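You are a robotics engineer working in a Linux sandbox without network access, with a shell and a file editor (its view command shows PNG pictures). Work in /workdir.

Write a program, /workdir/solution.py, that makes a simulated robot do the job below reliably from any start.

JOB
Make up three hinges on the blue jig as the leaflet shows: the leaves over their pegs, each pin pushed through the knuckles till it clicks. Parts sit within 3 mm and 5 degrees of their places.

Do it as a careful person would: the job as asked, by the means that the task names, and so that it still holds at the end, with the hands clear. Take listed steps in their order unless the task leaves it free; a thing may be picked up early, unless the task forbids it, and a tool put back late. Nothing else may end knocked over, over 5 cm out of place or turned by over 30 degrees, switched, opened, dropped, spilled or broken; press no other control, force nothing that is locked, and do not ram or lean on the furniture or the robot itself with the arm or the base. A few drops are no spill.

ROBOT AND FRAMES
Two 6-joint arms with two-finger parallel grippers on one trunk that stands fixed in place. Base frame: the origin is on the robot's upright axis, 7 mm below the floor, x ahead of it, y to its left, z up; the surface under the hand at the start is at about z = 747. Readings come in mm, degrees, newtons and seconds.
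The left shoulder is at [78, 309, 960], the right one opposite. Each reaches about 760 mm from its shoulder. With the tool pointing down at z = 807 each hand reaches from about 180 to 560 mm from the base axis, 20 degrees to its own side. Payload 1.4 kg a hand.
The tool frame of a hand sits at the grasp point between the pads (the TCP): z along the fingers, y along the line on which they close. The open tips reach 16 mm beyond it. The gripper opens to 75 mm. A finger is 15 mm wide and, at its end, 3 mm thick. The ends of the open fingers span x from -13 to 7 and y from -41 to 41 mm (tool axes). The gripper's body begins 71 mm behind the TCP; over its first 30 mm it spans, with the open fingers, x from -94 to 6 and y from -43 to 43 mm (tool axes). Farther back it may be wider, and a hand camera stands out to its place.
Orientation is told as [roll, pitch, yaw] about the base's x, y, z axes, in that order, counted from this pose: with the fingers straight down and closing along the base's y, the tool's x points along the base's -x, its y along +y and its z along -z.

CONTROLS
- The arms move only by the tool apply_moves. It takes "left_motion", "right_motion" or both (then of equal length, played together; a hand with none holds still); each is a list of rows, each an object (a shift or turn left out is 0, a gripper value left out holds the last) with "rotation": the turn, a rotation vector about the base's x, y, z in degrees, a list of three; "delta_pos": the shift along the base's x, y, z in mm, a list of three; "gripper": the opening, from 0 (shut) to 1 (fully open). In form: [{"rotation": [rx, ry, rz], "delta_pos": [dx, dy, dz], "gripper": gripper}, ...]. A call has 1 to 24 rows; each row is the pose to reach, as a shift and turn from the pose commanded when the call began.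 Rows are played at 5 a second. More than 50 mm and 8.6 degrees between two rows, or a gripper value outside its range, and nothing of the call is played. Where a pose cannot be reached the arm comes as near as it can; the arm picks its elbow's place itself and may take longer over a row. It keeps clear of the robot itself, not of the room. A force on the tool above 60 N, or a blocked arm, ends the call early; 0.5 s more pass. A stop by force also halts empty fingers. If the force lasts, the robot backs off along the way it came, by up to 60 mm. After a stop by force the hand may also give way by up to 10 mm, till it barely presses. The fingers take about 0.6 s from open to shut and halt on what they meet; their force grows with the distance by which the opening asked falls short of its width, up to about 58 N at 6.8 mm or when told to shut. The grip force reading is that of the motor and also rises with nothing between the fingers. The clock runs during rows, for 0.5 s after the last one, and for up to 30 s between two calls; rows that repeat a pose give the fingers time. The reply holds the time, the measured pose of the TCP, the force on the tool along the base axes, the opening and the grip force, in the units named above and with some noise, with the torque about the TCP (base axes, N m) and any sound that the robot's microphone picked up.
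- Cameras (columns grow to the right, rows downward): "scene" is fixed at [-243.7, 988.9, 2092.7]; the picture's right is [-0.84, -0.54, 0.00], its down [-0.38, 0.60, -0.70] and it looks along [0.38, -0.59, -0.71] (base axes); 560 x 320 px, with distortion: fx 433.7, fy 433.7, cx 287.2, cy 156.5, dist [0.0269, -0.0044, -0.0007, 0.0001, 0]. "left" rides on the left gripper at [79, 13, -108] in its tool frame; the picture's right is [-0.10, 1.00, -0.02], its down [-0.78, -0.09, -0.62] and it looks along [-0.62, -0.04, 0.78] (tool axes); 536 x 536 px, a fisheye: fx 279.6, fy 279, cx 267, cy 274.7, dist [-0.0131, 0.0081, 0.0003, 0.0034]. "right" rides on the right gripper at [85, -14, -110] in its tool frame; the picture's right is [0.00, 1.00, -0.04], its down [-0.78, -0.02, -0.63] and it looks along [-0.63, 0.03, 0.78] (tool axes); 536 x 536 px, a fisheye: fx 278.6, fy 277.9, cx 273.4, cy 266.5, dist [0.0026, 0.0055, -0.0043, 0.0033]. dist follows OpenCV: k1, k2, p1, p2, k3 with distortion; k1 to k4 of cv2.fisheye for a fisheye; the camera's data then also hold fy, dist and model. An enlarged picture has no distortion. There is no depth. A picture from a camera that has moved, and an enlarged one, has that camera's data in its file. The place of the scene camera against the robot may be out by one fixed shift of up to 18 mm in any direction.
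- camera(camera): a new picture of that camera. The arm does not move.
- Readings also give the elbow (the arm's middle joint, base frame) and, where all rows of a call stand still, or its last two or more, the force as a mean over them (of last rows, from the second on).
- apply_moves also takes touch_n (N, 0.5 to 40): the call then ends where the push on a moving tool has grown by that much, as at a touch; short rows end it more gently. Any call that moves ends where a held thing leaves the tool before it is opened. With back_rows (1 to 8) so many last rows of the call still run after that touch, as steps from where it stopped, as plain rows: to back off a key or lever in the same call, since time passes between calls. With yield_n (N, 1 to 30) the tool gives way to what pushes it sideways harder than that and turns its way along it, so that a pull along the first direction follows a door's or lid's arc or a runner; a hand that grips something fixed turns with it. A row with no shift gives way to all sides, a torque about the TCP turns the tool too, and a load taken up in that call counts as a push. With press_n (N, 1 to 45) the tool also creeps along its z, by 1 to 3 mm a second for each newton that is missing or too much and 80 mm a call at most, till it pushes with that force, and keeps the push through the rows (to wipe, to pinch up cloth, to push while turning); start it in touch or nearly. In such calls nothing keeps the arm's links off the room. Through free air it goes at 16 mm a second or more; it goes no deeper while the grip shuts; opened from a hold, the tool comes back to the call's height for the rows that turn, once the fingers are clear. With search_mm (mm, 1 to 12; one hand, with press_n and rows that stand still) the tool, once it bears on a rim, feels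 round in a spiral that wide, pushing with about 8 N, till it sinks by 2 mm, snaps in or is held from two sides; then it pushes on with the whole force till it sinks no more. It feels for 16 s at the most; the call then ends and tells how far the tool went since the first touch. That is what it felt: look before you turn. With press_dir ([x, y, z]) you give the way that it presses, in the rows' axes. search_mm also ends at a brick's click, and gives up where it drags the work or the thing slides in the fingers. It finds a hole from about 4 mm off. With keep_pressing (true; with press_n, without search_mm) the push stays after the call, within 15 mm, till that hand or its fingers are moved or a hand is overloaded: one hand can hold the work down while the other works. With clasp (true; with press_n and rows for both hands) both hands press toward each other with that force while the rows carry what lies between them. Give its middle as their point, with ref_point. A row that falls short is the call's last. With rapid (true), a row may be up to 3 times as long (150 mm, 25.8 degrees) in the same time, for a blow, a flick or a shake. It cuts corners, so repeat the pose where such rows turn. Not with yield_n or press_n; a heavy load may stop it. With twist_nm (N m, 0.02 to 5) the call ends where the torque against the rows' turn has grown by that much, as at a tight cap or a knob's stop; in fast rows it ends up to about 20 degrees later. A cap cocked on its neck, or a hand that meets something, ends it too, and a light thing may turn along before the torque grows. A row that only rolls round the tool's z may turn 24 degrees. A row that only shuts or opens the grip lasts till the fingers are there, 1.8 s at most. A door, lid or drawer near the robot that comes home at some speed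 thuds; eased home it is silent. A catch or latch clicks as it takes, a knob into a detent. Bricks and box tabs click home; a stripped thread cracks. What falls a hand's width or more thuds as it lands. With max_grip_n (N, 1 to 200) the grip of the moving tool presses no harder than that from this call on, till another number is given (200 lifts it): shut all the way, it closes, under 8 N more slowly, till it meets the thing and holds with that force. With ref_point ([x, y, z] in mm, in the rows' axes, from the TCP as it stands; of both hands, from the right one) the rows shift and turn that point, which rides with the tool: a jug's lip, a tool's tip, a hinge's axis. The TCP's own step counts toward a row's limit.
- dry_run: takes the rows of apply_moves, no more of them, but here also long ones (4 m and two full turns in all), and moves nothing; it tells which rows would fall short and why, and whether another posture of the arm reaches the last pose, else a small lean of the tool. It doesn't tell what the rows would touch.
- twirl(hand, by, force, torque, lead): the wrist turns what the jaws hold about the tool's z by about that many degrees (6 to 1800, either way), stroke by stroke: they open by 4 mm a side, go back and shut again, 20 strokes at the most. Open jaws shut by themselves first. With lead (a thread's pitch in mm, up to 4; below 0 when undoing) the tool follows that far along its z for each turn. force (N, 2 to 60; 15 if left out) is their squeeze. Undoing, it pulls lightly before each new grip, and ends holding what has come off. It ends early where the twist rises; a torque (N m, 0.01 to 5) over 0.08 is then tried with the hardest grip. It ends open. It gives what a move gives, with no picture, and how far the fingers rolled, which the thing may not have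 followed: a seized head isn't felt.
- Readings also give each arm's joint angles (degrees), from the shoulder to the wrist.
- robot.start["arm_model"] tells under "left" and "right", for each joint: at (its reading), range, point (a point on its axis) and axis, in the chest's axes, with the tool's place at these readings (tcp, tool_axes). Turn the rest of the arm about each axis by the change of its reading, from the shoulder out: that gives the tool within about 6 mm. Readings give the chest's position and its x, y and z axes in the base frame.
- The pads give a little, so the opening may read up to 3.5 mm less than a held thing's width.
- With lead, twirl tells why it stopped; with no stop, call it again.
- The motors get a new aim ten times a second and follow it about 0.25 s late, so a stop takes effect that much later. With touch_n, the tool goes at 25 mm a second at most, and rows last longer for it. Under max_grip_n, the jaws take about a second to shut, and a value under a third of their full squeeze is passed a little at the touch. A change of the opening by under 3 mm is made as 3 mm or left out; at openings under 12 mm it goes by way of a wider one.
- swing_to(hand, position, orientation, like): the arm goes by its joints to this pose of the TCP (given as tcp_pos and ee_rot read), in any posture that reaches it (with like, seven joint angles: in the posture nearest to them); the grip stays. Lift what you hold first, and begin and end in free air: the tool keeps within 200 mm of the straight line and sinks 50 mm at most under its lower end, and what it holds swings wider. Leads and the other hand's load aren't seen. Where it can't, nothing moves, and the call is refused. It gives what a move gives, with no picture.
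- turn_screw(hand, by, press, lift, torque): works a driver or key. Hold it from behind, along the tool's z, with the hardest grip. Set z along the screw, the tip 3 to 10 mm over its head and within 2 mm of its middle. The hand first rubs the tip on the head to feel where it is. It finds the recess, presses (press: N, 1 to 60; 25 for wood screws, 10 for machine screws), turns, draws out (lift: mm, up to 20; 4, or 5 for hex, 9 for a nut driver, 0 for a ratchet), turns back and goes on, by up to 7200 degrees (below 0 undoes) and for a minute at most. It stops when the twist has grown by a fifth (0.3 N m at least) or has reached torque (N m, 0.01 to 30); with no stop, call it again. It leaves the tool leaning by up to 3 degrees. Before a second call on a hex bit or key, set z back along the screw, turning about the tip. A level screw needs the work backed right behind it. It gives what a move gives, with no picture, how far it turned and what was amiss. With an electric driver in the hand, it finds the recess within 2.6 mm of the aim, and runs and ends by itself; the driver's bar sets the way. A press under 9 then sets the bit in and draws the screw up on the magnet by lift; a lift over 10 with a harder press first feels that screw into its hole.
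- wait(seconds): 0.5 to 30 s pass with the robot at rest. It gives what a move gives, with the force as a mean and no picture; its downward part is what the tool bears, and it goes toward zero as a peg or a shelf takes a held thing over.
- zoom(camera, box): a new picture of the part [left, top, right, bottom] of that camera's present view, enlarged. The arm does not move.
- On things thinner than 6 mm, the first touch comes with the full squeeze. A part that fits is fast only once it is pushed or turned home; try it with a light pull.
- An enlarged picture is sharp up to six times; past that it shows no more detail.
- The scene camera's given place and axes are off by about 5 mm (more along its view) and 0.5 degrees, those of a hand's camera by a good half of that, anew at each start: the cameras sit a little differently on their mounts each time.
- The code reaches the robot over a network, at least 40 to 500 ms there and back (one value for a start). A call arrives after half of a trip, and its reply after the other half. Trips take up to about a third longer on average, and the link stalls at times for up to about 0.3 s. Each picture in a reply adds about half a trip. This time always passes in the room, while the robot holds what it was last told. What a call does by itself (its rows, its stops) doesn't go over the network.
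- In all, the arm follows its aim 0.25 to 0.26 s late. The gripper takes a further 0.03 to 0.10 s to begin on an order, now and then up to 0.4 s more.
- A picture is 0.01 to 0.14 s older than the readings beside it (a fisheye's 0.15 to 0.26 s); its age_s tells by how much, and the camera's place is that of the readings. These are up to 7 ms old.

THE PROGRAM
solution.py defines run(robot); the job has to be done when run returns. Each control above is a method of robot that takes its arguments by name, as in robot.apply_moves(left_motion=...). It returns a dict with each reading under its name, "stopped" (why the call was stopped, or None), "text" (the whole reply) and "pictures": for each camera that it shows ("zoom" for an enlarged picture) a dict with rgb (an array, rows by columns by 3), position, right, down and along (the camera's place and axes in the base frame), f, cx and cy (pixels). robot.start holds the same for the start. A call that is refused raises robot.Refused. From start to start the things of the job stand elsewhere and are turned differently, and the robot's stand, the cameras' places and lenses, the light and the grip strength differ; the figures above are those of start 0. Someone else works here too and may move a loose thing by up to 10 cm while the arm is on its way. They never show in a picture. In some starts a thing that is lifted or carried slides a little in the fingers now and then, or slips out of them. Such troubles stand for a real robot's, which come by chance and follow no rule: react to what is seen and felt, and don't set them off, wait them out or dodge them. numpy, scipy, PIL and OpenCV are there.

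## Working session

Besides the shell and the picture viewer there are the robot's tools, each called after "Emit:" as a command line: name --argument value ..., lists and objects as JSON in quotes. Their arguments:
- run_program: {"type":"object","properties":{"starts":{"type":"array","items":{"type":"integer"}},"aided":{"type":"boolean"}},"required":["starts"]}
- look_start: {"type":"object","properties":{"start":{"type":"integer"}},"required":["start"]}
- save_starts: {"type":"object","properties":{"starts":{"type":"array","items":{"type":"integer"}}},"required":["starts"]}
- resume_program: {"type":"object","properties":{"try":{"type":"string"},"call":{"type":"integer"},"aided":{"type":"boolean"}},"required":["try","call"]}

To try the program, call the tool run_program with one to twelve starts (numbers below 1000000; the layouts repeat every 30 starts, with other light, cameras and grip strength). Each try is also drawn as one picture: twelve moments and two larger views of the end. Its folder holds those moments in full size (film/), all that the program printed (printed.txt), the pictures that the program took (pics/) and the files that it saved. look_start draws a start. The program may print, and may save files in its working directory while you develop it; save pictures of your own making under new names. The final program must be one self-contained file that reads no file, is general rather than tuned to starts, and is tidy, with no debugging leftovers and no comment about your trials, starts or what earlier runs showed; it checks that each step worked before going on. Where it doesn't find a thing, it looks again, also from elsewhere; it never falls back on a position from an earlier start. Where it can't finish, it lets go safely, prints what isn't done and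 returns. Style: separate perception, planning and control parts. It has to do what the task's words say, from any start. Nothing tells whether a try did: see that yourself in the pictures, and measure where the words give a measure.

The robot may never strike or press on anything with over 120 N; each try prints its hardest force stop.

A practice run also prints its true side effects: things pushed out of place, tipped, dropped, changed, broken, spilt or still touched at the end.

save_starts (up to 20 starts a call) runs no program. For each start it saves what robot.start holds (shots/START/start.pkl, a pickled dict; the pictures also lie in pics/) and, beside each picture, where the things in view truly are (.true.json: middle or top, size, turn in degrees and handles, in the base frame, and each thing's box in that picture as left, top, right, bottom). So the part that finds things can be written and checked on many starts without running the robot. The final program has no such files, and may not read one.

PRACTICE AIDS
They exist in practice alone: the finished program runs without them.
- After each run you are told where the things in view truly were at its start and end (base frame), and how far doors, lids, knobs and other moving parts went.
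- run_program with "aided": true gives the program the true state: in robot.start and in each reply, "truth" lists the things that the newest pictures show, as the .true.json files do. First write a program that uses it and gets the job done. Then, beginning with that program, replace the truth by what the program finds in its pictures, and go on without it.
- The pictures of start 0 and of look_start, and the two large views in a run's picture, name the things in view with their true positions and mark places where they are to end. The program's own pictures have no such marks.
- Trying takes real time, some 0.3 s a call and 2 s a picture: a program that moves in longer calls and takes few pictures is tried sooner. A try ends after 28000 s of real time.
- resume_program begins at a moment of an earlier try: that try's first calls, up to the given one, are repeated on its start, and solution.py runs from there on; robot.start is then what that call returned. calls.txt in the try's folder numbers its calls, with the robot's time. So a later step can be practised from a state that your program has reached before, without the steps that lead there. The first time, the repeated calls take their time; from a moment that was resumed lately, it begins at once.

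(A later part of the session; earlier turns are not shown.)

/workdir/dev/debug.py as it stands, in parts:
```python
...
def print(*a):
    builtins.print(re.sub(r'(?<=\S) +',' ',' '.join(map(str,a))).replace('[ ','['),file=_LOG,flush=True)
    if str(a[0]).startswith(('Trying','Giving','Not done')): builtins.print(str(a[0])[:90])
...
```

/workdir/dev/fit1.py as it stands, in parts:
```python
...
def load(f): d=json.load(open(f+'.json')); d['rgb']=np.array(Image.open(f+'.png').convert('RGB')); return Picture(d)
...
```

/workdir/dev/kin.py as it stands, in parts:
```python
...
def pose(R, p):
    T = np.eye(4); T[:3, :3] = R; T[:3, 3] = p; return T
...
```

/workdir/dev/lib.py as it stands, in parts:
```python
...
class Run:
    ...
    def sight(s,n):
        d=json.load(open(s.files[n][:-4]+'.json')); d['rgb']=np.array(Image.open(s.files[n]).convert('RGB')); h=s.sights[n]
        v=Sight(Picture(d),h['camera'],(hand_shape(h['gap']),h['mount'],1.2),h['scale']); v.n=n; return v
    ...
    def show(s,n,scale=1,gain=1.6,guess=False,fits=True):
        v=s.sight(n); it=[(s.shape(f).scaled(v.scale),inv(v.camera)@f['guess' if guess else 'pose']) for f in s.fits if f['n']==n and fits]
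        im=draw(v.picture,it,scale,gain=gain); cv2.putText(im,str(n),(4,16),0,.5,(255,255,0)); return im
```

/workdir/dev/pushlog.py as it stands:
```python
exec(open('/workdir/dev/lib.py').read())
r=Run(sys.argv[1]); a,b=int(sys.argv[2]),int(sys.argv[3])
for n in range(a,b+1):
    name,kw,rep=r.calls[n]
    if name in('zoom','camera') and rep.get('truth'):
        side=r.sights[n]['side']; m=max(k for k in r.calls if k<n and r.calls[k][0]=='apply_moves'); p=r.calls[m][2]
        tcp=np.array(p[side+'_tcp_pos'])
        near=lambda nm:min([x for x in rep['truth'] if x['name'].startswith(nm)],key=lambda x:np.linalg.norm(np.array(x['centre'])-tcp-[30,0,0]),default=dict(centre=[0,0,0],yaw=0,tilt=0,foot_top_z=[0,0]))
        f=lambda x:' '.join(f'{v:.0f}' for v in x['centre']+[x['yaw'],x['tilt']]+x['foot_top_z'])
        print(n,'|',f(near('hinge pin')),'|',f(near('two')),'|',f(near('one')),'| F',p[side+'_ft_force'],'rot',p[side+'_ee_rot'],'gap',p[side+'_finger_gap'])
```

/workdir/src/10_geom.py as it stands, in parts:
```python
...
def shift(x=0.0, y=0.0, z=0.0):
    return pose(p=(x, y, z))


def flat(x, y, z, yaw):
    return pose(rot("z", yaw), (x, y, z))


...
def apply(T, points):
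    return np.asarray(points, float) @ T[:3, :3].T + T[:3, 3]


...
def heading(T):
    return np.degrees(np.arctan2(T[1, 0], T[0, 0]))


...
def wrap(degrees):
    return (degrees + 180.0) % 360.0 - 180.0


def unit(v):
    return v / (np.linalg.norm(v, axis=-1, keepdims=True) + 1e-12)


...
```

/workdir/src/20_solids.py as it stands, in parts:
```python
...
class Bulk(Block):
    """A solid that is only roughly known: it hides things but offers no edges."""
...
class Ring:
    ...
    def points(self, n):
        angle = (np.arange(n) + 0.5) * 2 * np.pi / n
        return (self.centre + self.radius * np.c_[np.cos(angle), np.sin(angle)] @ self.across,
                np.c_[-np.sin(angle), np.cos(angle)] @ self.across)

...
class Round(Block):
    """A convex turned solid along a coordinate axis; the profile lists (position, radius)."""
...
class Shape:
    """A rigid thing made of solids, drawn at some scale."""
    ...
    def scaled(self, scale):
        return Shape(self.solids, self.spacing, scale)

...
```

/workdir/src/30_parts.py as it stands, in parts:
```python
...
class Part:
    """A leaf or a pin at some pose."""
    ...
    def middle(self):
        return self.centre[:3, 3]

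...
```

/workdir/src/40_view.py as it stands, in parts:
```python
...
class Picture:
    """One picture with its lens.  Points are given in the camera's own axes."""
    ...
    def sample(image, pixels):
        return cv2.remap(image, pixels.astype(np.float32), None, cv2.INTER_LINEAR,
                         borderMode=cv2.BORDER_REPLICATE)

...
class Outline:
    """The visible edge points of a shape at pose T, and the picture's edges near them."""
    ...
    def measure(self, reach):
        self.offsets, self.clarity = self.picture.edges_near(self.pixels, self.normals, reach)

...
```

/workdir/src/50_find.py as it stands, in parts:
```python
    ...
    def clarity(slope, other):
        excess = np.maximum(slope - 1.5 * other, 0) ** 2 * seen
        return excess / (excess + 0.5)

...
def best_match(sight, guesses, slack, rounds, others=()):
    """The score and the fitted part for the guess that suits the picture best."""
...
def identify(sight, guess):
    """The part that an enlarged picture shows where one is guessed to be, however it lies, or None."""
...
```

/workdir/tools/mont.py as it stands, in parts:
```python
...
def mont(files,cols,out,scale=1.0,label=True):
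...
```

```bash
cd /workdir && grep -n "23[0-9]\]\|^\[23" runs/013_start4/dev.txt | cut -c1-150;  awk '/pick hin/{f=1} f' runs/013_start4/dev.txt | grep -v "^   push\|^   seen\|scan\|does not lie\|hold None" | cut -c1-150 | head -22; cat > /tmp/a.py <<'E'
exec(open('/workdir/dev/lib.py').read())
r=Run('013_start4'); ims=[r.show(n,0.8,1.0,fits=False) for n in sorted(r.sights) if 231<=n<=235]
r=Run('013_start9'); ims+=[r.show(n,0.8,1.0,fits=False) for n in sorted(r.sights) if 287<=n<=291 or n in(298,372)]
mont(ims,4,'/tmp/m.png')
E
python3 /tmp/a.py
```

```text
2:[23-39] 60s calibrate right scale 1.012 jig [515. -60. 776.] -8.3 err [2.1 -1. -0.4 -2.4 -1.8 -0.7] j67 j83 j69 j47 j47 j47 j77 j73 j78 j74 j74 j73 
24:[229-230] 339s pick hin right p10 at [-90 -269 -30 0 -10 -1] gap-width 63.9 hold None h37 h38
26:[231-233] 342s scan right hin[-85 -268 -36 0 -10 -1] h60 h64
27:[234-235] 346s pick hin right p10 at [-85 -268 -36 0 -10 -1] gap-width 63.9 hold None h39 h38
29:[238-240] 353s scan right hin[-88 -269 -32 0 -9 -1] h62 h66
[345-353] 511s pick hin right p15 at [-102 -270 -8 0 0 0] gap-width -1.7 hold [1.7 -0. -0.2 0.1 -0.6 0.3] h78 h82 h91
      [411] ['heard: snap']
   seated? 0.87 [-0.8 0.2 -0.3 -0. 0. -0.6]
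[354-417] 605s place_pin middle j70 h83 j86 j77 j70 j69 j74 j74 j73 j80 j83 j72 h87
[418-425] 617s pick hin right p15 at [-107 -313 -5 0 -3 0] gap-width -1.6 hold [3. 0. -0.7 0.1 -0.5 -0.1] h78 h80 h91
[426-429] 623s place_pin right j65 h88 j0 j0
Trying again: the jig does not look as it should
[431-438] 636s lower [-115 -100 -18 0 0 8] -> [-113 -98 -20 0 0 8] 
[439-446] 646s pick hin right p15 at [-101 -229 -8 0 -1 0] gap-width -1.6 hold [2.3 0.1 -1.2 0. -0.7 0.6] h75 h75 h91
[447-450] 651s place_pin right j65 h88 j0 j0
Trying again: the jig does not look as it should
[452-458] 664s lower [-150 0 -18 0 0 8] -> [-148 3 -19 0 0 8] 
[459-466] 674s pick hin right p15 at [-113 -98 -20 0 0 8] gap-width -1.6 hold [1.2 0.1 -1. 0.2 1.5 0.6] h80 h79 h82
[467-470] 679s place_pin right j67 h90 j0 j0
Trying again: the jig does not look as it should
[472-479] 692s lower [-115 -100 -18 0 0 8] -> [-113 -98 -20 0 -1 9] 
      [494] ['stopped in row 6 (left hand): the held thing left the tool; the commanded pose is now the measured one']
[480-494] 718s pick hin left p15 at [-148 3 -19 0 0 8] gap-width -11.1 hold [-1. 0.7 -0.1 -0.1 0.1 0.3] h80 h79
Trying again: stopped in row 6 (left hand): the held thing left the tool; the commanded pose is now the measured one
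[549-561] 827s pick hin right p15 at [-113 -98 -20 0 -1 9] gap-width -1.6 hold [2.6 -0.2 -1.5 -0. 1.1 -1.3] h80 h79 h85
      [663] ['stopped in row 5 (right hand): the arm was blocked; the commanded pose is now the measured one']
[562-665] 978s place_pin right j0 j81 j82 j83 j81 j72 j85 j84 j83 j84 j84 j83 j83 j83
```

View /tmp/m.png

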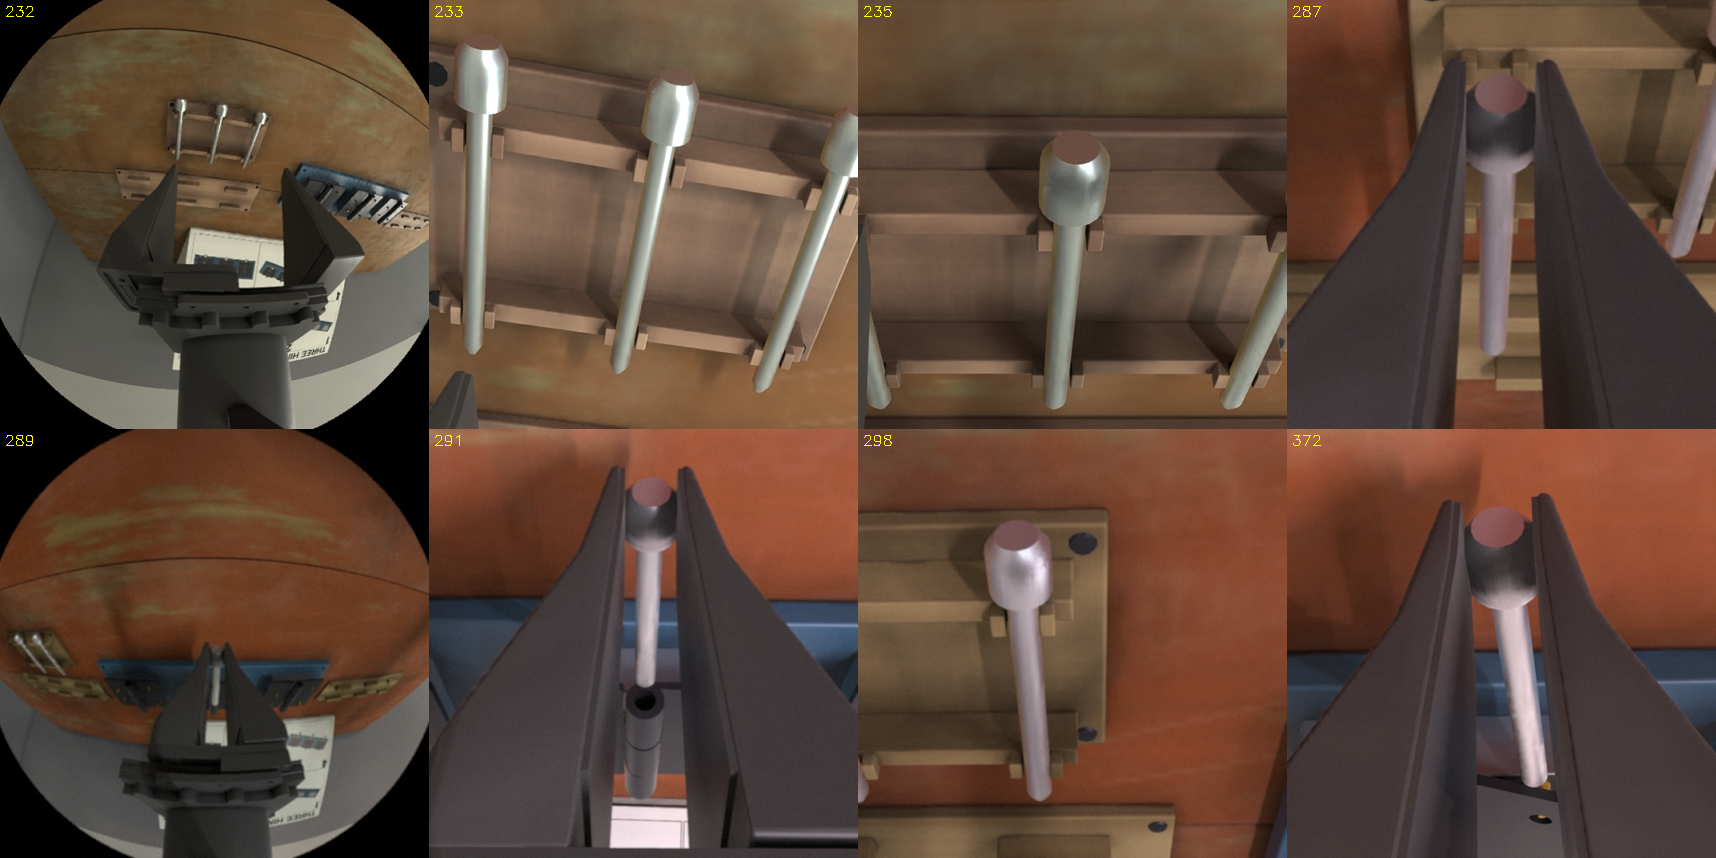

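```bash
cd /workdir && cat > /tmp/a.py <<'E'
exec(open('/workdir/dev/lib.py').read())
r=Run('013_start4'); ims=[r.show(n,1.1,1.0,fits=(n!=429)) for n in (233,429)]
print([ (n,r.calls[n][1]) for n in (427,429)])
print([n for n in sorted(r.sights) if 562<=n<=665])
r=Run('013_start9'); ims+=[r.show(n,2.2,1.0)[50:640,300:890] for n in (291,)]
mont(ims,3,'/tmp/m.png')
E
python3 /tmp/a.py;  python3 dev/pushlog.py 013_start4 562 620 | cut -c1-150
```

```text
[(427, {'camera': 'right'}), (429, {'camera': 'right', 'box': [204, 196, 352, 344]})]
[563, 565, 576, 581, 592, 602, 607, 611, 616, 623, 628, 633, 638, 643, 648, 653, 659]
563 | 402 -152 804 -101 90 798 811 | 496 -154 777 -101 90 772 783 | 490 -183 777 -101 90 772 783 | F [2.6, -0.1, -0.6] rot [-0.6, -12.9, -7.6] gap 9.5
565 | 405 -150 778 -101 90 771 785 | 496 -154 777 -101 90 772 783 | 490 -183 777 -101 90 772 783 | F [0.7, -0.4, 0.2] rot [-0.5, -13.0, -7.8] gap 9.5
576 | 403 -149 781 -102 90 774 788 | 496 -154 777 -101 90 772 783 | 490 -183 777 -101 90 772 783 | F [0.5, -0.8, -1.5] rot [-0.5, -12.6, -8.3] gap 9.5
581 | 402 -148 782 -102 90 775 788 | 496 -154 777 -100 90 772 783 | 490 -183 777 -101 90 772 783 | F [0.3, 0.8, -0.3] rot [-0.4, -12.6, -8.8] gap 9.5
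592 | 402 -149 781 -102 90 774 788 | 496 -154 777 -100 90 772 783 | 490 -183 777 -101 90 772 783 | F [1.5, 0.7, -0.6] rot [-0.6, -12.8, -8.6] gap 9.5
602 | 439 -150 784 -102 92 775 792 | 496 -154 777 -100 90 772 783 | 490 -183 777 -101 90 772 783 | F [-1.1, -1.8, 0.3] rot [-0.6, -14.5, -9.1] gap 9.5
607 | 454 -157 785 -102 93 776 794 | 496 -154 777 -101 90 772 783 | 490 -183 777 -101 90 772 783 | F [-1.8, 0.3, 0.0] rot [0.1, -15.3, -8.5] gap 9.5
611 | 468 -159 784 -102 93 775 794 | 496 -154 777 -101 90 772 783 | 490 -183 777 -101 90 772 783 | F [-0.3, -0.1, -0.2] rot [0.4, -15.5, -8.6] gap 9.5
616 | 482 -161 785 -101 93 777 794 | 496 -154 777 -101 90 772 783 | 490 -183 777 -101 90 772 783 | F [-2.2, -0.2, -0.1] rot [0.6, -14.8, -8.5] gap 9.5
```

View /tmp/m.png

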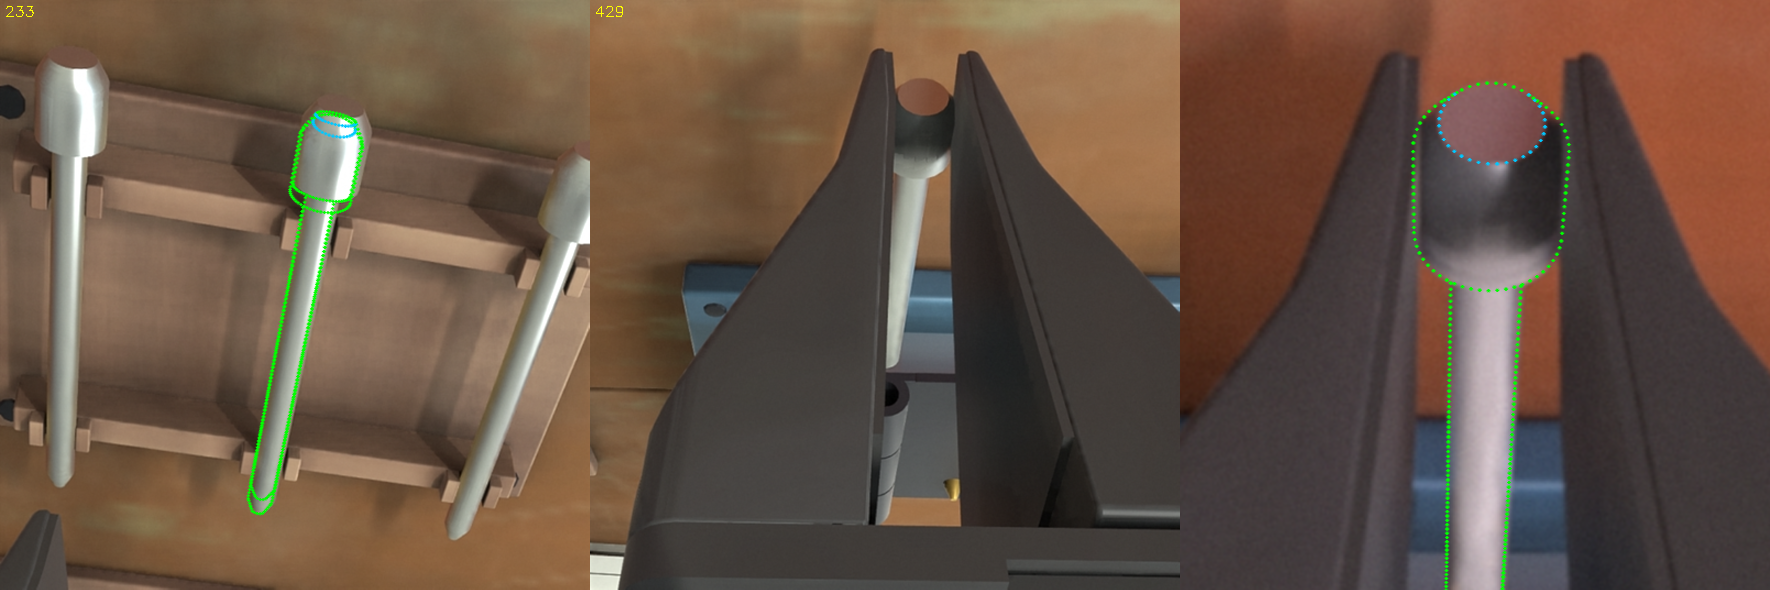

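```bash
cd /workdir && cat src/20_solids.py | sed -n 1,142p; sed -n 1,58p src/10_geom.py
```

```text
# ======================================================================================
# Geometry: shapes.  Each solid gives points on its edges, and tells what it hides.
# ======================================================================================

def along_line(a, b, spacing):
    n = max(1, int(round(np.linalg.norm(b - a) / spacing)))
    return a + np.outer((np.arange(n) + 0.5) / n, b - a), np.tile(unit(b - a), (n, 1))


def stacked(pieces):
    return tuple(np.concatenate(column) for column in zip(*pieces))


class Block:
    """A convex solid with flat faces."""

    SKIN = 0.12

    def __init__(self, corners):
        self.corners = np.asarray(corners, float)
        hull = ConvexHull(self.corners)
        self.planes = np.unique(hull.equations.round(6), axis=0)
        self.centre = self.corners.mean(0)
        self.radius = np.linalg.norm(self.corners - self.centre, axis=1).max()
        self.creases = []
        for i, others in enumerate(hull.neighbors):
            for j in others[others > i]:
                if hull.equations[i, :3] @ hull.equations[j, :3] < 0.9999:
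                    a, b = sorted(set(hull.simplices[i]) & set(hull.simplices[j]))
                    self.creases.append((a, b, hull.equations[[i, j]]))
        self.creases.sort(key=lambda crease: crease[:2])

    def edges(self, eye, spacing):
        """Points, directions and an 'is part of the outline' flag of the edges that face the eye."""
        pieces = []
        for a, b, faces in self.creases:
            facing = faces @ np.r_[eye, 1.0] > 0
            if facing.any():
                points, directions = along_line(self.corners[a], self.corners[b], spacing)
                pieces.append((points, directions, np.full(len(points), not facing.all())))
        return pieces

    def hides(self, eye, points, margin=0.0):
        """Which lines of sight pass through the solid, grown by the margin."""
        sight = points - eye
        towards = self.centre - eye
        near = towards @ towards - (unit(sight) @ towards) ** 2 < (self.radius + 2 * margin) ** 2
        hidden = np.zeros(len(points), bool)
        if near.any():
            outside = self.planes @ np.r_[eye, 1.0] + self.SKIN - margin
            rate = sight[near] @ self.planes[:, :3].T
            rate[np.abs(rate) < 1e-9] = 1e-9
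            crossing = -outside / rate
            enter = np.where(rate < 0, crossing, 0.0).max(1)
            leave = np.where(rate > 0, crossing, 1.0).min(1)
            hidden[near] = enter < leave
        return hidden


class Bulk(Block):
    """A solid that is only roughly known: it hides things but offers no edges."""

    def edges(self, eye, spacing):
        return []


def box(xs, ys, zs, solid=Block):
    return solid(list(itertools.product(xs, ys, zs)))


class Ring:
    """A circle on a face: the rim of a hole or of a screw head."""

    def __init__(self, centre, axis, radius):
        self.centre, self.radius = np.asarray(centre, float), radius
        self.across = np.delete(np.eye(3), axis, 0)

    def points(self, n):
        angle = (np.arange(n) + 0.5) * 2 * np.pi / n
        return (self.centre + self.radius * np.c_[np.cos(angle), np.sin(angle)] @ self.across,
                np.c_[-np.sin(angle), np.cos(angle)] @ self.across)

    def edges(self, eye, spacing):
        points, directions = self.points(max(8, int(8 * self.radius / spacing)))
        return [(points, directions, np.ones(len(points), bool))]

    def hides(self, eye, points, margin=0.0):
        return np.zeros(len(points), bool)


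class Round(Block):
    """A convex turned solid along a coordinate axis; the profile lists (position, radius)."""

    def __init__(self, origin, axis, profile):
        self.axis = np.eye(3)[axis]
        self.rings = [Ring(np.asarray(origin) + t * self.axis, axis, r) for t, r in profile]
        self.slopes = [(r1 - r0) / (t1 - t0) for (t0, r0), (t1, r1) in zip(profile, profile[1:])]
        super().__init__(np.concatenate([ring.points(20)[0] for ring in self.rings]))

    def edges(self, eye, spacing):
        pieces = []
        for low, high, slope in zip(self.rings, self.rings[1:], self.slopes):
            height = (eye - low.centre) @ self.axis
            radial = eye - low.centre - height * self.axis
            cosine = (low.radius + slope * height) / np.linalg.norm(radial)
            if abs(cosine) < 1:
                for sine in np.sqrt(1 - cosine ** 2) * np.array([-1, 1]):
                    out = cosine * unit(radial) + sine * np.cross(self.axis, unit(radial))
                    points, directions = along_line(low.centre + low.radius * out,
                                                    high.centre + high.radius * out, spacing)
                    pieces.append((points, directions, np.ones(len(points), bool)))
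        for k, ring in enumerate(self.rings):
            points, directions, _ = ring.edges(eye, spacing)[0]
            out = unit(points - ring.centre)
            normals = [-self.axis] + [out - slope * self.axis for slope in self.slopes] + [self.axis]
            before, after = (((eye - points) * n).sum(1) > 0 for n in normals[k:k + 2])
            keep = before | after if k in (0, len(self.slopes)) else before != after
            pieces.append((points[keep], directions[keep], (before != after)[keep]))
        return pieces


class Shape:
    """A rigid thing made of solids, drawn at some scale."""

    def __init__(self, solids, spacing, scale=1.0):
        self.solids, self.spacing, self.scale = solids, spacing, scale

    def scaled(self, scale):
        return Shape(self.solids, self.spacing, scale)

    def hides(self, eye, points, margin=0.0):
        eye, points = eye / self.scale, points / self.scale
        return np.any([solid.hides(eye, points, margin) for solid in self.solids], axis=0)

    def edges(self, eye):
        points, directions, outline = stacked([piece for solid in self.solids
                                               for piece in solid.edges(eye / self.scale, self.spacing)])
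        points = points * self.scale
        seen = ~self.hides(eye, points)
        return points[seen], directions[seen], outline[seen]


# ======================================================================================
# Geometry: poses and the arms
# ======================================================================================

def rot(axis, degrees):
    """Rotation about the coordinate axis 'x', 'y' or 'z'."""
    c, s = np.cos(np.radians(degrees)), np.sin(np.radians(degrees))
    i, j = {"x": (1, 2), "y": (2, 0), "z": (0, 1)}[axis]
    R = np.eye(3)
    R[i, i], R[i, j], R[j, i], R[j, j] = c, -s, s, c
    return R


def pose(R=np.eye(3), p=(0.0, 0.0, 0.0)):
    T = np.eye(4)
    T[:3, :3], T[:3, 3] = R, p
    return T


def shift(x=0.0, y=0.0, z=0.0):
    return pose(p=(x, y, z))


def flat(x, y, z, yaw):
    return pose(rot("z", yaw), (x, y, z))


def inv(T):
    return pose(T[:3, :3].T, -T[:3, :3].T @ T[:3, 3])


def apply(T, points):
    return np.asarray(points, float) @ T[:3, :3].T + T[:3, 3]


def turn(vector):
    return cv2.Rodrigues(np.radians(np.asarray(vector, float)))[0]


def turn_vector(R):
    return Rotation.from_matrix(R).as_rotvec(degrees=True)


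def nudged(T, step):
    """T shifted by step[:3] and turned about its own origin by step[3:], in the parent's axes."""
    return pose(turn(step[3:6]) @ T[:3, :3], T[:3, 3] + step[:3])


def step_between(A, B):
    """The step for which nudged(A, step) is B."""
    return np.r_[B[:3, 3] - A[:3, 3], turn_vector(B[:3, :3] @ A[:3, :3].T)]


def heading(T):
    return np.degrees(np.arctan2(T[1, 0], T[0, 0]))


def tilt(T):
```

```bash
cd /workdir && cat > /tmp/a.py <<'E'
exec(open('/workdir/dev/lib.py').read())
for name,ns in (('013_start9',(287,291,372)),('013_start4',(429,)),('013_start10',(244,))):
  r=Run(name)
  for n in ns:
    v=r.sight(n); f=[f for f in r.fits if f['n']==n and f['name']==PIN][0]
    o=Outline(v.picture,SHAPES[PIN].scaled(v.scale),inv(v.camera)@f['pose'],[v.hand]); o.measure(3)
    k=(o.clarity*np.exp(-.5*(o.offsets/2)**2)).argmax(1); i=np.arange(len(k)); c=o.clarity[i,k]; d=o.offsets[i,k]
    out=np.sign(np.einsum('ni,ni->n',o.jacobian[:,1:3],o.points[:,1:])); sh=o.points[:,0]>1
    print(name,n,'grain %.2f'%v.picture.grain,'clar %.2f %.2f'%(c[sh].mean(),c[~sh].mean()),'shank outward px',np.median((d*out)[sh]).round(2),'sd',(d*out)[sh].std().round(2),'px/mm',np.linalg.norm(o.jacobian[sh,:3],axis=1).mean().round(1))
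    j=np.flatnonzero(sh)[len(sh)//5]; print(Picture.sample(v.picture.rgb,(o.pixels[j]+np.arange(-6,7)[:,None]*o.normals[j]*out[j])[None])[0][:,1].round())
E
python3 /tmp/a.py; grep -h '"hinge pin"' -A12 shots/9/pics/000_scene.true.json | tr -d ' \n' | cut -c1-200; grep calibrate runs/013_start9/dev.txt | cut -c1-200
```

```text
013_start9 287 grain 0.25 clar 0.87 0.77 shank outward px 0.26 sd 0.41 px/mm 6.4
[127. 124. 122. 123. 124. 124. 120. 113. 107. 106. 106. 107. 104.]
013_start9 291 grain 0.25 clar 0.65 0.86 shank outward px 0.0 sd 1.08 px/mm 4.7
[191. 183. 173. 159. 145. 132. 119. 102.  86.  78.  76.  76.  74.]
013_start9 372 grain 0.25 clar 0.82 0.90 shank outward px 0.0 sd 1.33 px/mm 6.4
[187. 183. 178. 170. 159. 145. 130. 117. 103.  90.  84.  79.  78.]
013_start4 429 grain 0.25 clar 0.93 0.95 shank outward px -0.06 sd 0.58 px/mm 5.4
[198. 196. 191. 185. 175. 160. 147. 123. 104. 106. 106. 106. 106.]
013_start10 244 grain 0.25 clar 0.98 0.92 shank outward px -0.04 sd 0.72 px/mm 4.7
[174. 176. 174. 168. 156. 146. 123.  80.  60.  60.  60.  60.  62.]
{"time_s":0.0,"things":[{"name":"two-knuckleleaf","centre":[497.0,329.0,764.0],"size":[44.0,12.0,76.0],"yaw":-78.0,"tilt":90,"foot_top_z":[758.0,770.0],"box":[199,203,217,214]},{"name":"one-knucklelea
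[4-20] 24s calibrate left scale 1.089 jig [539. -36. 773.] 12.0 err [0. -0.6 0.3 -2.3 -0.2 -2.7] j33 j33 j33 j74 j71 j71 j71 j71 j72 j70 j70 j70 j70 j69
[23-39] 52s calibrate right scale 1.091 jig [536. -42. 772.] 11.6 err [0.2 -0.8 -0.1 -1. -1. -0. ] j68 j68 j68 j75 j68 j68 j68 j68 j69 j67 j67 j67 j67 j66
```

```bash
cd /workdir && cat > dev/pinset.py <<'E'
exec(open('/workdir/dev/lib.py').read())
def true_jig(r):
    # from the leaves once all six are placed
    for n in sorted(r.sights)[::-1]:
        t=r.calls[n][2].get('truth') or []
        two=[x for x in t if x['name']==TWO]; one=[x for x in t if x['name']==ONE]
        if len(two)==3 and len(one)==3:
            c=np.array([x['centre'] for x in two+one]); m=c.mean(0)
            if np.ptp(c[:,2])<2 and np.linalg.norm(c-m,axis=1).max()<130:
                d=np.linalg.svd(c-m)[2][0]; d*=np.sign(d[1]); return flat(m[0],m[1],m[2]-KNUCKLE*r.cal[3],np.degrees(np.arctan2(-d[0],d[1])))
if __name__=='__main__':
  out=[]
  for d in sorted(glob.glob('/workdir/runs/01[23]_start*')):
    r=Run(os.path.basename(d)); J=true_jig(r)
    if J is None: print('skip',d); continue
    cnt={}
    for n,h in r.sights.items():
        fs=[f for f in r.fits if f['n']==n and f['name']==PIN]
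        if not fs or not h['zoom'] or h['gap']<60 or fs[0]['others']: continue
        g=Part(PIN,fs[0]['guess'],h['scale']); M=h['jig']@inv(J); best=None
        for x in r.calls[n][2]['truth']:
            if x['name']==PIN:
                c=apply(M,x['centre']); e=h['camera'][:3,3]; u=unit(g.middle-e); miss=np.linalg.norm(np.cross(c-e,u))
                dy=abs(wrap(2*(x['yaw']+90+heading(M)-heading(g.pose))))/2
                if miss<16 and dy<15: best=c
        key=(None if best is None else tuple((best//30).astype(int)),tuple((h['camera'][:3,3]//25).astype(int))); cnt[key]=cnt.get(key,0)+1
        if cnt[key]<=2: out.append((os.path.basename(d),n,g.pose,best,h['jig']))
  pickle.dump(out,open('/tmp/pinset.pkl','wb')); print(len(out),sum(o[3] is not None for o in out))
E
python3 dev/pinset.py
```

```text
Traceback (most recent call last):
  File "/workdir/dev/pinset.py", line 14, in <module>
    r=Run(os.path.basename(d)); J=true_jig(r)
                                  ~~~~~~~~^^^
  File "/workdir/dev/pinset.py", line 10, in true_jig
    d=np.linalg.svd(c-m)[2][0]; d*=np.sign(d[1]); return flat(m[0],m[1],m[2]-KNUCKLE*r.cal[3],np.degrees(np.arctan2(-d[0],d[1])))
                                                                                     ^^^^^
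AttributeError: 'Run' object has no attribute 'cal'
```

```bash
cd /workdir && sed -i "s/r.cal\[3\]/r.sights[n]['scale']/" dev/pinset.py && python3 dev/pinset.py; cat > dev/pintest.py <<'E'
exec(open('/workdir/dev/lib.py').read())
from multiprocessing import Pool
HEADS=Shape([Round((0,0,0),0,PIN_HEAD),Bulk(Round((0,0,0),0,PIN_SHANK).corners)],0.5)
def at_height(sight,part,z):
    eye=sight.camera[:3,3]; m=eye+(part.middle-eye)*(z-eye[2])/(part.middle[2]-eye[2])
    return Part(part.kind,flat(*m,heading(part.pose))@shift(*-part.scale*np.array(CENTRES[part.kind])),part.scale)
R={}
def one(o):
    name,n,g,c,J=o; r=R.setdefault(name,None) or Run(name); R[name]=r; v=r.sight(n); g=Part(PIN,g,v.scale)
    old=identify(v,g); t=time.time()
    ms=[best_match(v,[at_height(v,g,J[2,3]+z)],(3,1.5,1,0.01,1.5,2,3),2) for z in (-20,-9,2,12)]
    s,p=max(ms,key=lambda m:m[0]); t=time.time()-t
    hs=v.fit(HEADS,p.pose,(.05,)*7,rounds=1).score
    f=lambda p:'   -   ' if p is None else f"{p.middle[2]-J[2,3]:4.0f}{np.degrees(np.arcsin(p.pose[2,0])):3.0f}"
    return f"{name[2]}{name[9:]:>3}{n:4d} true {'  - ' if c is None else '%4.0f'%(c[2]-J[2,3])} old{f(old)} new{f(p)} s{s*100:.0f} h{hs*100:.0f}",c is not None
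if __name__=='__main__':
    res=Pool(2).map(one,pickle.load(open('/tmp/pinset.pkl','rb')),8)
    for real in (True,False):
        L=[t for t,k in res if k==real]
        for i in range(0,len(L),3): print(' | '.join(L[i:i+3]))
E
python3 dev/pintest.py | sed 's/true//g; s/  */ /g'
```

```text
skip /workdir/runs/012_start4
skip /workdir/runs/012_start7
320 198
2 3 274 -6 old -9 -1 new -9 -1 s82 h80 | 2 3 336 -6 old 2 2 new 1 -0 s82 h73 | 2 5 267 -7 old -7 -1 new -7 -1 s73 h74
2 5 332 -7 old -2 -1 new -2 -1 s82 h80 | 2 6 389 -6 old -6 -0 new -6 -0 s80 h80 | 2 6 437 -6 old -6 -0 new -6 -0 s83 h82
2 6 496 -6 old -5 -0 new -5 -0 s86 h86 | 2 8 245 -6 old -1 0 new -1 0 s83 h84 | 2 8 311 -6 old -1 0 new -1 0 s79 h83
2 8 368 -6 old 2 2 new 1 0 s82 h85 | 3 0 45 -5 old -89 2 new -22 -0 s66 h67 | 3 0 46 -5 old -8 1 new -8 1 s73 h77
3 0 47 -5 old -20 2 new 16 2 s38 h49 | 3 0 50 -5 old -6 -0 new -6 -0 s82 h86 | 3 0 225 -5 old -6 -0 new -5 -0 s82 h80
3 0 295 -5 old - new -15 -0 s17 h11 | 3 0 298 -5 old -7 0 new -6 -0 s73 h84 | 3 0 300 -5 old -6 -0 new -6 -0 s72 h80
3 0 369 -5 old -5 -0 new -5 -0 s78 h79 | 3 10 46 -6 old -7 3 new -7 2 s68 h72 | 3 10 47 -6 old -5 1 new -6 1 s64 h48
3 10 49 -6 old - new -4 -2 s28 h7 | 3 10 55 -6 old -15 1 new -13 2 s63 h30 | 3 10 234 -6 old -6 -0 new -6 -0 s75 h81
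3 10 307 -6 old -6 -0 new -5 -0 s71 h73 | 3 10 432 7 old - new 7 -3 s54 h81 | 3 10 433 7 old - new 14 0 s35 h20
3 10 434 5 old - new 4 1 s52 h71 | 3 10 437 7 old 5 -3 new 5 -3 s69 h71 | 3 10 438 5 old - new 4 -1 s49 h76
3 10 439 7 old - new 1 -0 s45 h23 | 3 10 441 7 old 6 -3 new 6 -3 s66 h74 | 3 10 493 6 old - new 7 -3 s60 h79
3 10 495 5 old - new -23 -0 s55 h49 | 3 10 498 6 old 4 -4 new 4 -4 s71 h74 | 3 10 499 5 old - new -12 -2 s48 h40
3 10 501 6 old 6 -4 new 6 -4 s65 h74 | 3 10 532 6 old - new -17 1 s55 h40 | 3 10 533 5 old - new -24 -0 s54 h48
3 10 536 6 old -15 0 new -13 -0 s63 h34 | 3 10 537 5 old - new -14 -1 s45 h41 | 3 10 541 -6 old -6 -0 new -5 -0 s74 h70
3 10 622 5 old - new 4 1 s52 h79 | 3 10 629 5 old - new 4 -1 s55 h75 | 3 10 630 5 old - new 18 3 s39 h0
3 10 634 5 old -12 -1 new -12 -1 s67 h32 | 3 10 636 5 old - new 6 2 s54 h81 | 3 10 647 -1 old - new -20 0 s54 h42
3 10 648 5 old - new 2 1 s53 h73 | 3 10 654 5 old - new 11 0 s66 h60 | 3 10 656 -1 old - new -14 0 s53 h20
3 10 668 5 old - new 2 0 s54 h70 | 3 10 674 5 old -16 2 new 9 0 s67 h63 | 3 10 685 -1 old - new -17 1 s56 h43
3 10 729 -1 old - new -19 -1 s51 h15 | 3 10 749 5 old - new 1 -0 s54 h66 | 3 10 780 5 old -42 9 new -31 -1 s55 h43
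3 10 788 5 old - new 4 -1 s57 h77 | 3 10 795 5 old - new 5 -0 s52 h85 | 3 10 800 5 old -21 1 new -18 0 s61 h28
3 10 810 5 old - new -20 -2 s22 h14 | 3 10 813 5 old -3 -3 new -3 -3 s65 h41 | 3 10 822 5 old - new 8 -1 s61 h55
3 10 823 5 old - new 8 2 s45 h66 | 3 10 827 5 old -19 1 new 9 0 s68 h66 | 3 10 828 5 old - new -2 -4 s48 h55
3 10 838 5 old - new -2 2 s57 h70 | 3 10 843 5 old -28 -2 new 6 -1 s61 h69 | 3 10 844 5 old - new 2 1 s51 h69
3 10 854 5 old -55-13 new 3 -0 s47 h66 | 3 10 861 5 old - new 1 -0 s45 h44 | 3 10 864 5 old - new 7 -5 s60 h59
3 10 865 5 old - new 1 -2 s56 h64 | 3 10 871 5 old - new 3 0 s57 h87 | 3 10 877 5 old - new 15 0 s44 h5
3 10 878 5 old - new 5 -1 s50 h72 | 3 10 882 5 old - new -14 2 s54 h4 | 3 10 902 5 old -11 1 new -11 1 s67 h42
3 10 909 5 old - new -4 3 s55 h58 | 3 10 914 5 old - new 1 3 s46 h60 | 3 10 918 5 old - new -23 1 s45 h5
3 10 919 5 old - new 4 1 s49 h72 | 3 10 947 5 old - new -7 0 s51 h69 | 3 10 950 5 old - new -24 0 s60 h41
3 10 951 5 old - new 4 1 s56 h65 | 3 10 962 5 old - new -23 1 s55 h31 | 3 10 963 5 old - new 4 0 s53 h76
3 10 969 5 old -33 0 new -32 -4 s69 h1 | 3 10 970 5 old - new 4 -1 s51 h75 | 3 10 971 5 old - new -1 -0 s38 h24
3 10 975 5 old - new -25 -2 s32 h21 | 3 10 978 5 old - new -14 -0 s53 h34 | 3 10 979 5 old - new 5 2 s53 h75
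3 10 983 5 old - new 9 1 s50 h12 | 3 10 984 5 old - new -11 -2 s47 h39 | 3 10 992 5 old -2 -3 new -2 -2 s64 h29
3 10 993 5 old - new 5 0 s55 h74 | 3 10 995 5 old - new 4 -5 s58 h47 | 3 101005 5 old - new -22 2 s45 h15
3 101008 5 old - new -22 -2 s45 h21 | 3 101013 5 old - new -2 -3 s58 h39 | 3 101016 5 old - new -0 -2 s52 h49
3 101044 5 old -32 6 new 3 -5 s72 h72 | 3 101057 5 old - new 6 -2 s60 h57 | 3 101062 5 old - new 10 2 s51 h15
3 101066 5 old -12 0 new 8 -3 s66 h61 | 3 101068 5 old - new 6 1 s57 h76 | 3 101072 5 old - new -8 0 s24 h19
3 101080 5 old - new -16 1 s50 h16 | 3 101087 5 old - new 4 0 s53 h75 | 3 101089 5 old -21 2 new -20 -1 s53 h6
3 101094 5 old - new -8 4 s20 h15 | 3 101108 5 old -18 1 new 4 -5 s75 h55 | 3 101109 5 old - new 5 1 s57 h75
3 101112 5 old - new -7 2 s25 h18 | 3 101120 5 old - new 2 -2 s49 h65 | 3 101121 5 old - new -16 -0 s49 h18
3 101127 5 old -17 2 new -17 2 s60 h23 | 3 101128 5 old - new 6 1 s55 h70 | 3 101146 5 old - new 14 1 s16 h10
3 101149 5 old - new -22 2 s57 h37 | 3 101150 5 old - new 6 1 s57 h74 | 3 101154 5 old -7 -1 new 9 -0 s67 h66
3 101155 5 old - new 7 1 s48 h71 | 3 101172 5 old - new -22 -1 s54 h27 | 3 101173 5 old - new 4 0 s57 h82
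3 101185 5 old -11 -1 new -11 -1 s64 h29 | 3 101191 5 old - new -19 2 s58 h38 | 3 101192 5 old - new -11 2 s48 h44
3 101199 5 old - new 4 0 s49 h75 | 3 101204 5 old - new 5 1 s57 h76 | 3 101205 5 old - new -20 2 s62 h26
3 101213 5 old - new -24 1 s46 h27 | 3 101225 5 old - new 8 2 s40 h23 | 3 4 47 -5 old -30 -0 new -28 -1 s62 h39
3 4 49 -5 old - new -0 -2 s56 h0 | 3 4 55 -5 old -8 1 new -8 1 s68 h65 | 3 4 56 -5 old -25 10 new -7 1 s64 h69
3 4 230 -5 old - new -4 -0 s47 h9 | 3 4 233 -5 old -30 10 new -6 0 s67 h71 | 3 4 235 -5 old - new -5 1 s46 h9
3 4 240 -5 old -28 9 new -7 0 s65 h71 | 3 4 242 -5 old - new -5 3 s45 h9 | 3 4 245 -5 old -25 8 new -7 0 s66 h72
3 4 252 -5 old - new -4 0 s45 h9 | 3 4 266 -5 old -28 9 new -7 0 s64 h72 | 3 4 344 -5 old -4 3 new -4 1 s52 h9
3 4 346 -5 old -7 0 new -7 0 s79 h83 | 3 4 419 -5 old -6 0 new -6 0 s78 h79 | 3 4 440 -5 old -6 0 new -6 0 s75 h83
3 4 460 -19 old -19 1 new -20 -2 s87 h86 | 3 4 483 -19 old -15 -0 new -14 -3 s80 h50 | 3 4 499 -19 old -19 -2 new -22 -1 s68 h13
3 4 504 6 old - new 7 1 s42 h70 | 3 4 506 -19 old -18 -3 new -15 0 s59 h12 | 3 4 544 -19 old -58 -1 new -11 2 s45 h19
3 4 548 -19 old -22 -2 new -24 0 s80 h67 | 3 4 550 -19 old -20 0 new -20 -2 s86 h87 | 3 4 670 6 old - new 10 0 s49 h24
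3 4 695 -19 old -15 -1 new -14 0 s67 h25 | 3 4 781 6 old - new 15 -1 s42 h17 | 3 7 45 -6 old -30 0 new -28 0 s62 h43
3 7 46 -6 old -5 1 new -13 0 s52 h71 | 3 7 47 -6 old -7 1 new -6 1 s62 h58 | 3 7 232 -6 old -4 0 new -4 -0 s70 h73
3 7 233 -6 old -5 0 new -13 2 s47 h20 | 3 7 235 -6 old -5 -0 new -5 -0 s77 h76 | 3 7 308 -6 old -5 -0 new -5 -0 s78 h83
3 7 388 -6 old -4 -0 new -3 -0 s72 h72 | 3 8 44 -6 old -63 0 new -10 -1 s55 h21 | 3 8 45 -6 old -12 -1 new -13 -1 s69 h93
3 8 49 -6 old -8 0 new -8 0 s73 h83 | 3 8 50 -6 old -5 2 new -7 -0 s79 h85 | 3 8 215 -6 old -6 -0 new -5 -1 s77 h82
3 8 276 -6 old -6 -0 new -6 -0 s83 h80 | 3 8 352 -6 old -4 2 new -5 2 s80 h81 | 3 8 371 -22 old -19 0 new -18 0 s81 h74
3 9 45 -6 old -76 2 new -16 -3 s55 h49 | 3 9 46 -6 old -13 3 new -15 3 s68 h53 | 3 9 47 -6 old -32-11 new -26 -0 s60 h53
3 9 50 -6 old - new -7 -0 s62 h76 | 3 9 64 -6 old -39 -2 new -28 -1 s78 h56 | 3 9 269 -6 old -7 -0 new -7 -0 s70 h74
3 9 274 -6 old -8 -0 new -8 0 s66 h80 | 3 9 276 -6 old -7 -0 new -7 -0 s69 h73 | 3 9 298 -6 old - new -17 1 s18 h11
3 9 301 -6 old -40 -2 new -7 -0 s72 h75 | 3 9 303 -6 old -7 -1 new -7 -1 s78 h79 | 3 9 361 -16 old -16 5 new -16 5 s83 h85
3 9 381 -6 old - new 13 2 s11 h18 | 3 9 386 -6 old - new -8 -0 s57 h75 | 3 9 389 -6 old -8 -0 new -8 0 s74 h72
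3 9 393 -16 old -16 5 new -16 5 s85 h87 | 3 9 407 -6 old -7 -0 new -7 -0 s74 h79 | 3 9 426 -16 old -15 1 new -16 5 s84 h86
3 9 444 -16 old -18 5 new -17 2 s49 h30 | 3 9 499 -16 old -16 5 new -15 2 s68 h58 | 3 9 521 -16 old -16 5 new -16 5 s76 h84
3 0 59 - old - new 13 -1 s42 h20 | 3 10 48 - old - new 7 -2 s58 h31 | 3 10 50 - old - new -26 -0 s56 h27
3 10 56 - old -16 2 new -18 2 s61 h13 | 3 10 494 - old - new -15 -0 s54 h11 | 3 10 538 - old - new -11 -1 s36 h21
3 10 539 - old - new 11 0 s37 h6 | 3 10 623 - old - new -10 -1 s33 h17 | 3 10 624 - old - new 5 1 s34 h15
3 10 631 - old - new -6 1 s44 h5 | 3 10 635 - old - new -10 1 s35 h15 | 3 10 637 - old -8 4 new -37 -4 s54 h7
3 10 641 - old - new -7 0 s48 h36 | 3 10 643 - old - new -19 -0 s13 h6 | 3 10 651 - old - new -33 -4 s49 h9
3 10 655 - old - new -19 -1 s39 h46 | 3 10 657 - old -95-10 new -1 -1 s44 h15 | 3 10 661 - old -31 -2 new -29 -1 s62 h16
3 10 663 - old - new -22 -0 s46 h13 | 3 10 667 - old - new 6 1 s35 h25 | 3 10 669 - old - new 17 -0 s21 h3
3 10 675 - old - new -10 2 s35 h13 | 3 10 676 - old -64-21 new -25 2 s48 h22 | 3 10 681 - old - new 7 -1 s47 h8
3 10 689 - old - new -36 -4 s46 h9 | 3 10 692 - old -71-13 new 6 0 s48 h19 | 3 10 697 - old - new 16 1 s53 h12
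3 10 709 - old - new -17 -2 s41 h51 | 3 10 715 - old - new -1 0 s48 h8 | 3 10 735 - old - new 0 -2 s46 h9
3 10 765 - old - new -2 2 s42 h62 | 3 10 766 - old -66-21 new 0 -0 s45 h0 | 3 10 769 - old - new -24 -1 s39 h22
3 10 781 - old - new -3 1 s40 h38 | 3 10 783 - old - new 13 1 s23 h3 | 3 10 789 - old - new 13 0 s31 h20
3 10 790 - old - new 17 1 s33 h11 | 3 10 796 - old - new -7 1 s42 h22 | 3 10 797 - old - new -12 2 s51 h48
3 10 801 - old - new -31 -0 s53 h15 | 3 10 802 - old - new 11 5 s42 h13 | 3 10 814 - old - new -4 4 s48 h41
3 10 819 - old - new 4 2 s17 h6 | 3 10 824 - old - new -28 -3 s43 h13 | 3 10 829 - old - new -20 -1 s38 h12
3 10 830 - old - new 3 1 s37 h14 | 3 10 835 - old - new 14 2 s6 h12 | 3 10 839 - old - new -10 -1 s51 h45
3 10 840 - old - new 16 4 s36 h14 | 3 10 845 - old - new -20 -1 s35 h29 | 3 10 846 - old -4 29 new -2 5 s55 h17
3 10 849 - old - new -23 3 s50 h7 | 3 10 851 - old - new -19 -0 s11 h14 | 3 10 855 - old - new 16 -1 s39 h46
3 10 866 - old -15 0 new -17 -1 s66 h54 | 3 10 868 - old - new -26 2 s55 h49 | 3 10 872 - old - new 10 -2 s30 h16
3 10 873 - old - new -21 -0 s32 h16 | 3 10 879 - old - new -8 -0 s38 h9 | 3 10 906 - old - new -9 0 s16 h7
3 10 910 - old - new -10 1 s54 h48 | 3 10 915 - old - new -26 -3 s51 h12 | 3 10 927 - old - new -31 -2 s65 h21
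3 10 935 - old - new 5 -0 s41 h15 | 3 10 954 - old -44 -2 new -35 -1 s58 h41 | 3 10 957 - old - new -10 1 s22 h12
3 10 964 - old - new -23 0 s30 h38 | 3 10 965 - old - new -26 -1 s46 h14 | 3 10 972 - old - new -3 0 s42 h30
3 10 973 - old - new -11 1 s48 h35 | 3 10 980 - old - new -27 -1 s44 h6 | 3 10 985 - old - new -20 3 s36 h13
3 10 986 - old - new -38 -5 s50 h10 | 3 10 991 - old -22 -6 new -21 -6 s62 h29 | 3 101000 - old - new -21 -1 s6 h13
3 101014 - old - new -30 0 s47 h4 | 3 101015 - old - new -4 1 s39 h24 | 3 101022 - old - new 18 3 s40 h3
3 101033 - old - new 8 1 s53 h0 | 3 101051 - old - new -20 1 s26 h6 | 3 101067 - old -15 -0 new -15 -0 s67 h57
3 101070 - old - new -27 1 s56 h49 | 3 101081 - old - new -36 -4 s51 h13 | 3 101082 - old - new 7 3 s38 h64
3 101088 - old - new -16 -5 s44 h8 | 3 101090 - old -24 -1 new -24 -1 s64 h54 | 3 101092 - old - new -23 0 s32 h47
3 101110 - old - new -23 2 s57 h17 | 3 101129 - old -24 12 new -21 -2 s65 h63 | 3 101131 - old - new -17 1 s27 h25
3 101151 - old - new -20 1 s36 h4 | 3 101156 - old - new -23 -1 s36 h23 | 3 101157 - old - new -20 1 s38 h14
3 101167 - old - new -14 5 s36 h6 | 3 101193 - old - new -17 0 s39 h18 | 3 4 48 - old - new -21 -1 s40 h25
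3 4 54 - old - new 5 2 s59 h25 | 3 4 256 - old - new 4 3 s31 h0 | 3 4 505 - old - new -32 0 s58 h12
3 4 519 - old -98 3 new -19 1 s39 h8 | 3 4 522 - old - new -13 -2 s54 h13 | 3 4 525 - old - new 14 1 s36 h46
3 4 534 - old - new -47 1 s52 h8 | 3 4 535 - old -23 4 new -21 0 s65 h17 | 3 4 540 - old - new 3 0 s19 h6
3 4 543 - old - new -33 -4 s56 h16 | 3 4 545 - old - new -12 2 s39 h2 | 3 4 669 - old - new -7 0 s44 h5
3 4 673 - old - new -36 -5 s56 h11 | 3 4 674 - old -75 1 new 12 -3 s28 h31 | 3 4 679 - old - new 12 -1 s32 h1
3 4 687 - old - new -5 1 s59 h19 | 3 4 691 - old -22 4 new -23 -1 s54 h12 | 3 4 776 - old - new -18 -1 s18 h2
3 4 779 - old - new -8 -1 s24 h5 | 3 4 780 - old -77 -2 new -31 -1 s42 h12 | 3 4 786 - old - new -27 -1 s39 h12
3 4 799 - old - new 13 -1 s54 h1 | 3 4 806 - old 13 1 new 12 4 s87 h0 | 3 7 229 - old - new -1 1 s41 h9
3 9 266 - old - new -18 2 s16 h13 | 3 9 271 - old - new 12 -1 s11 h14
```

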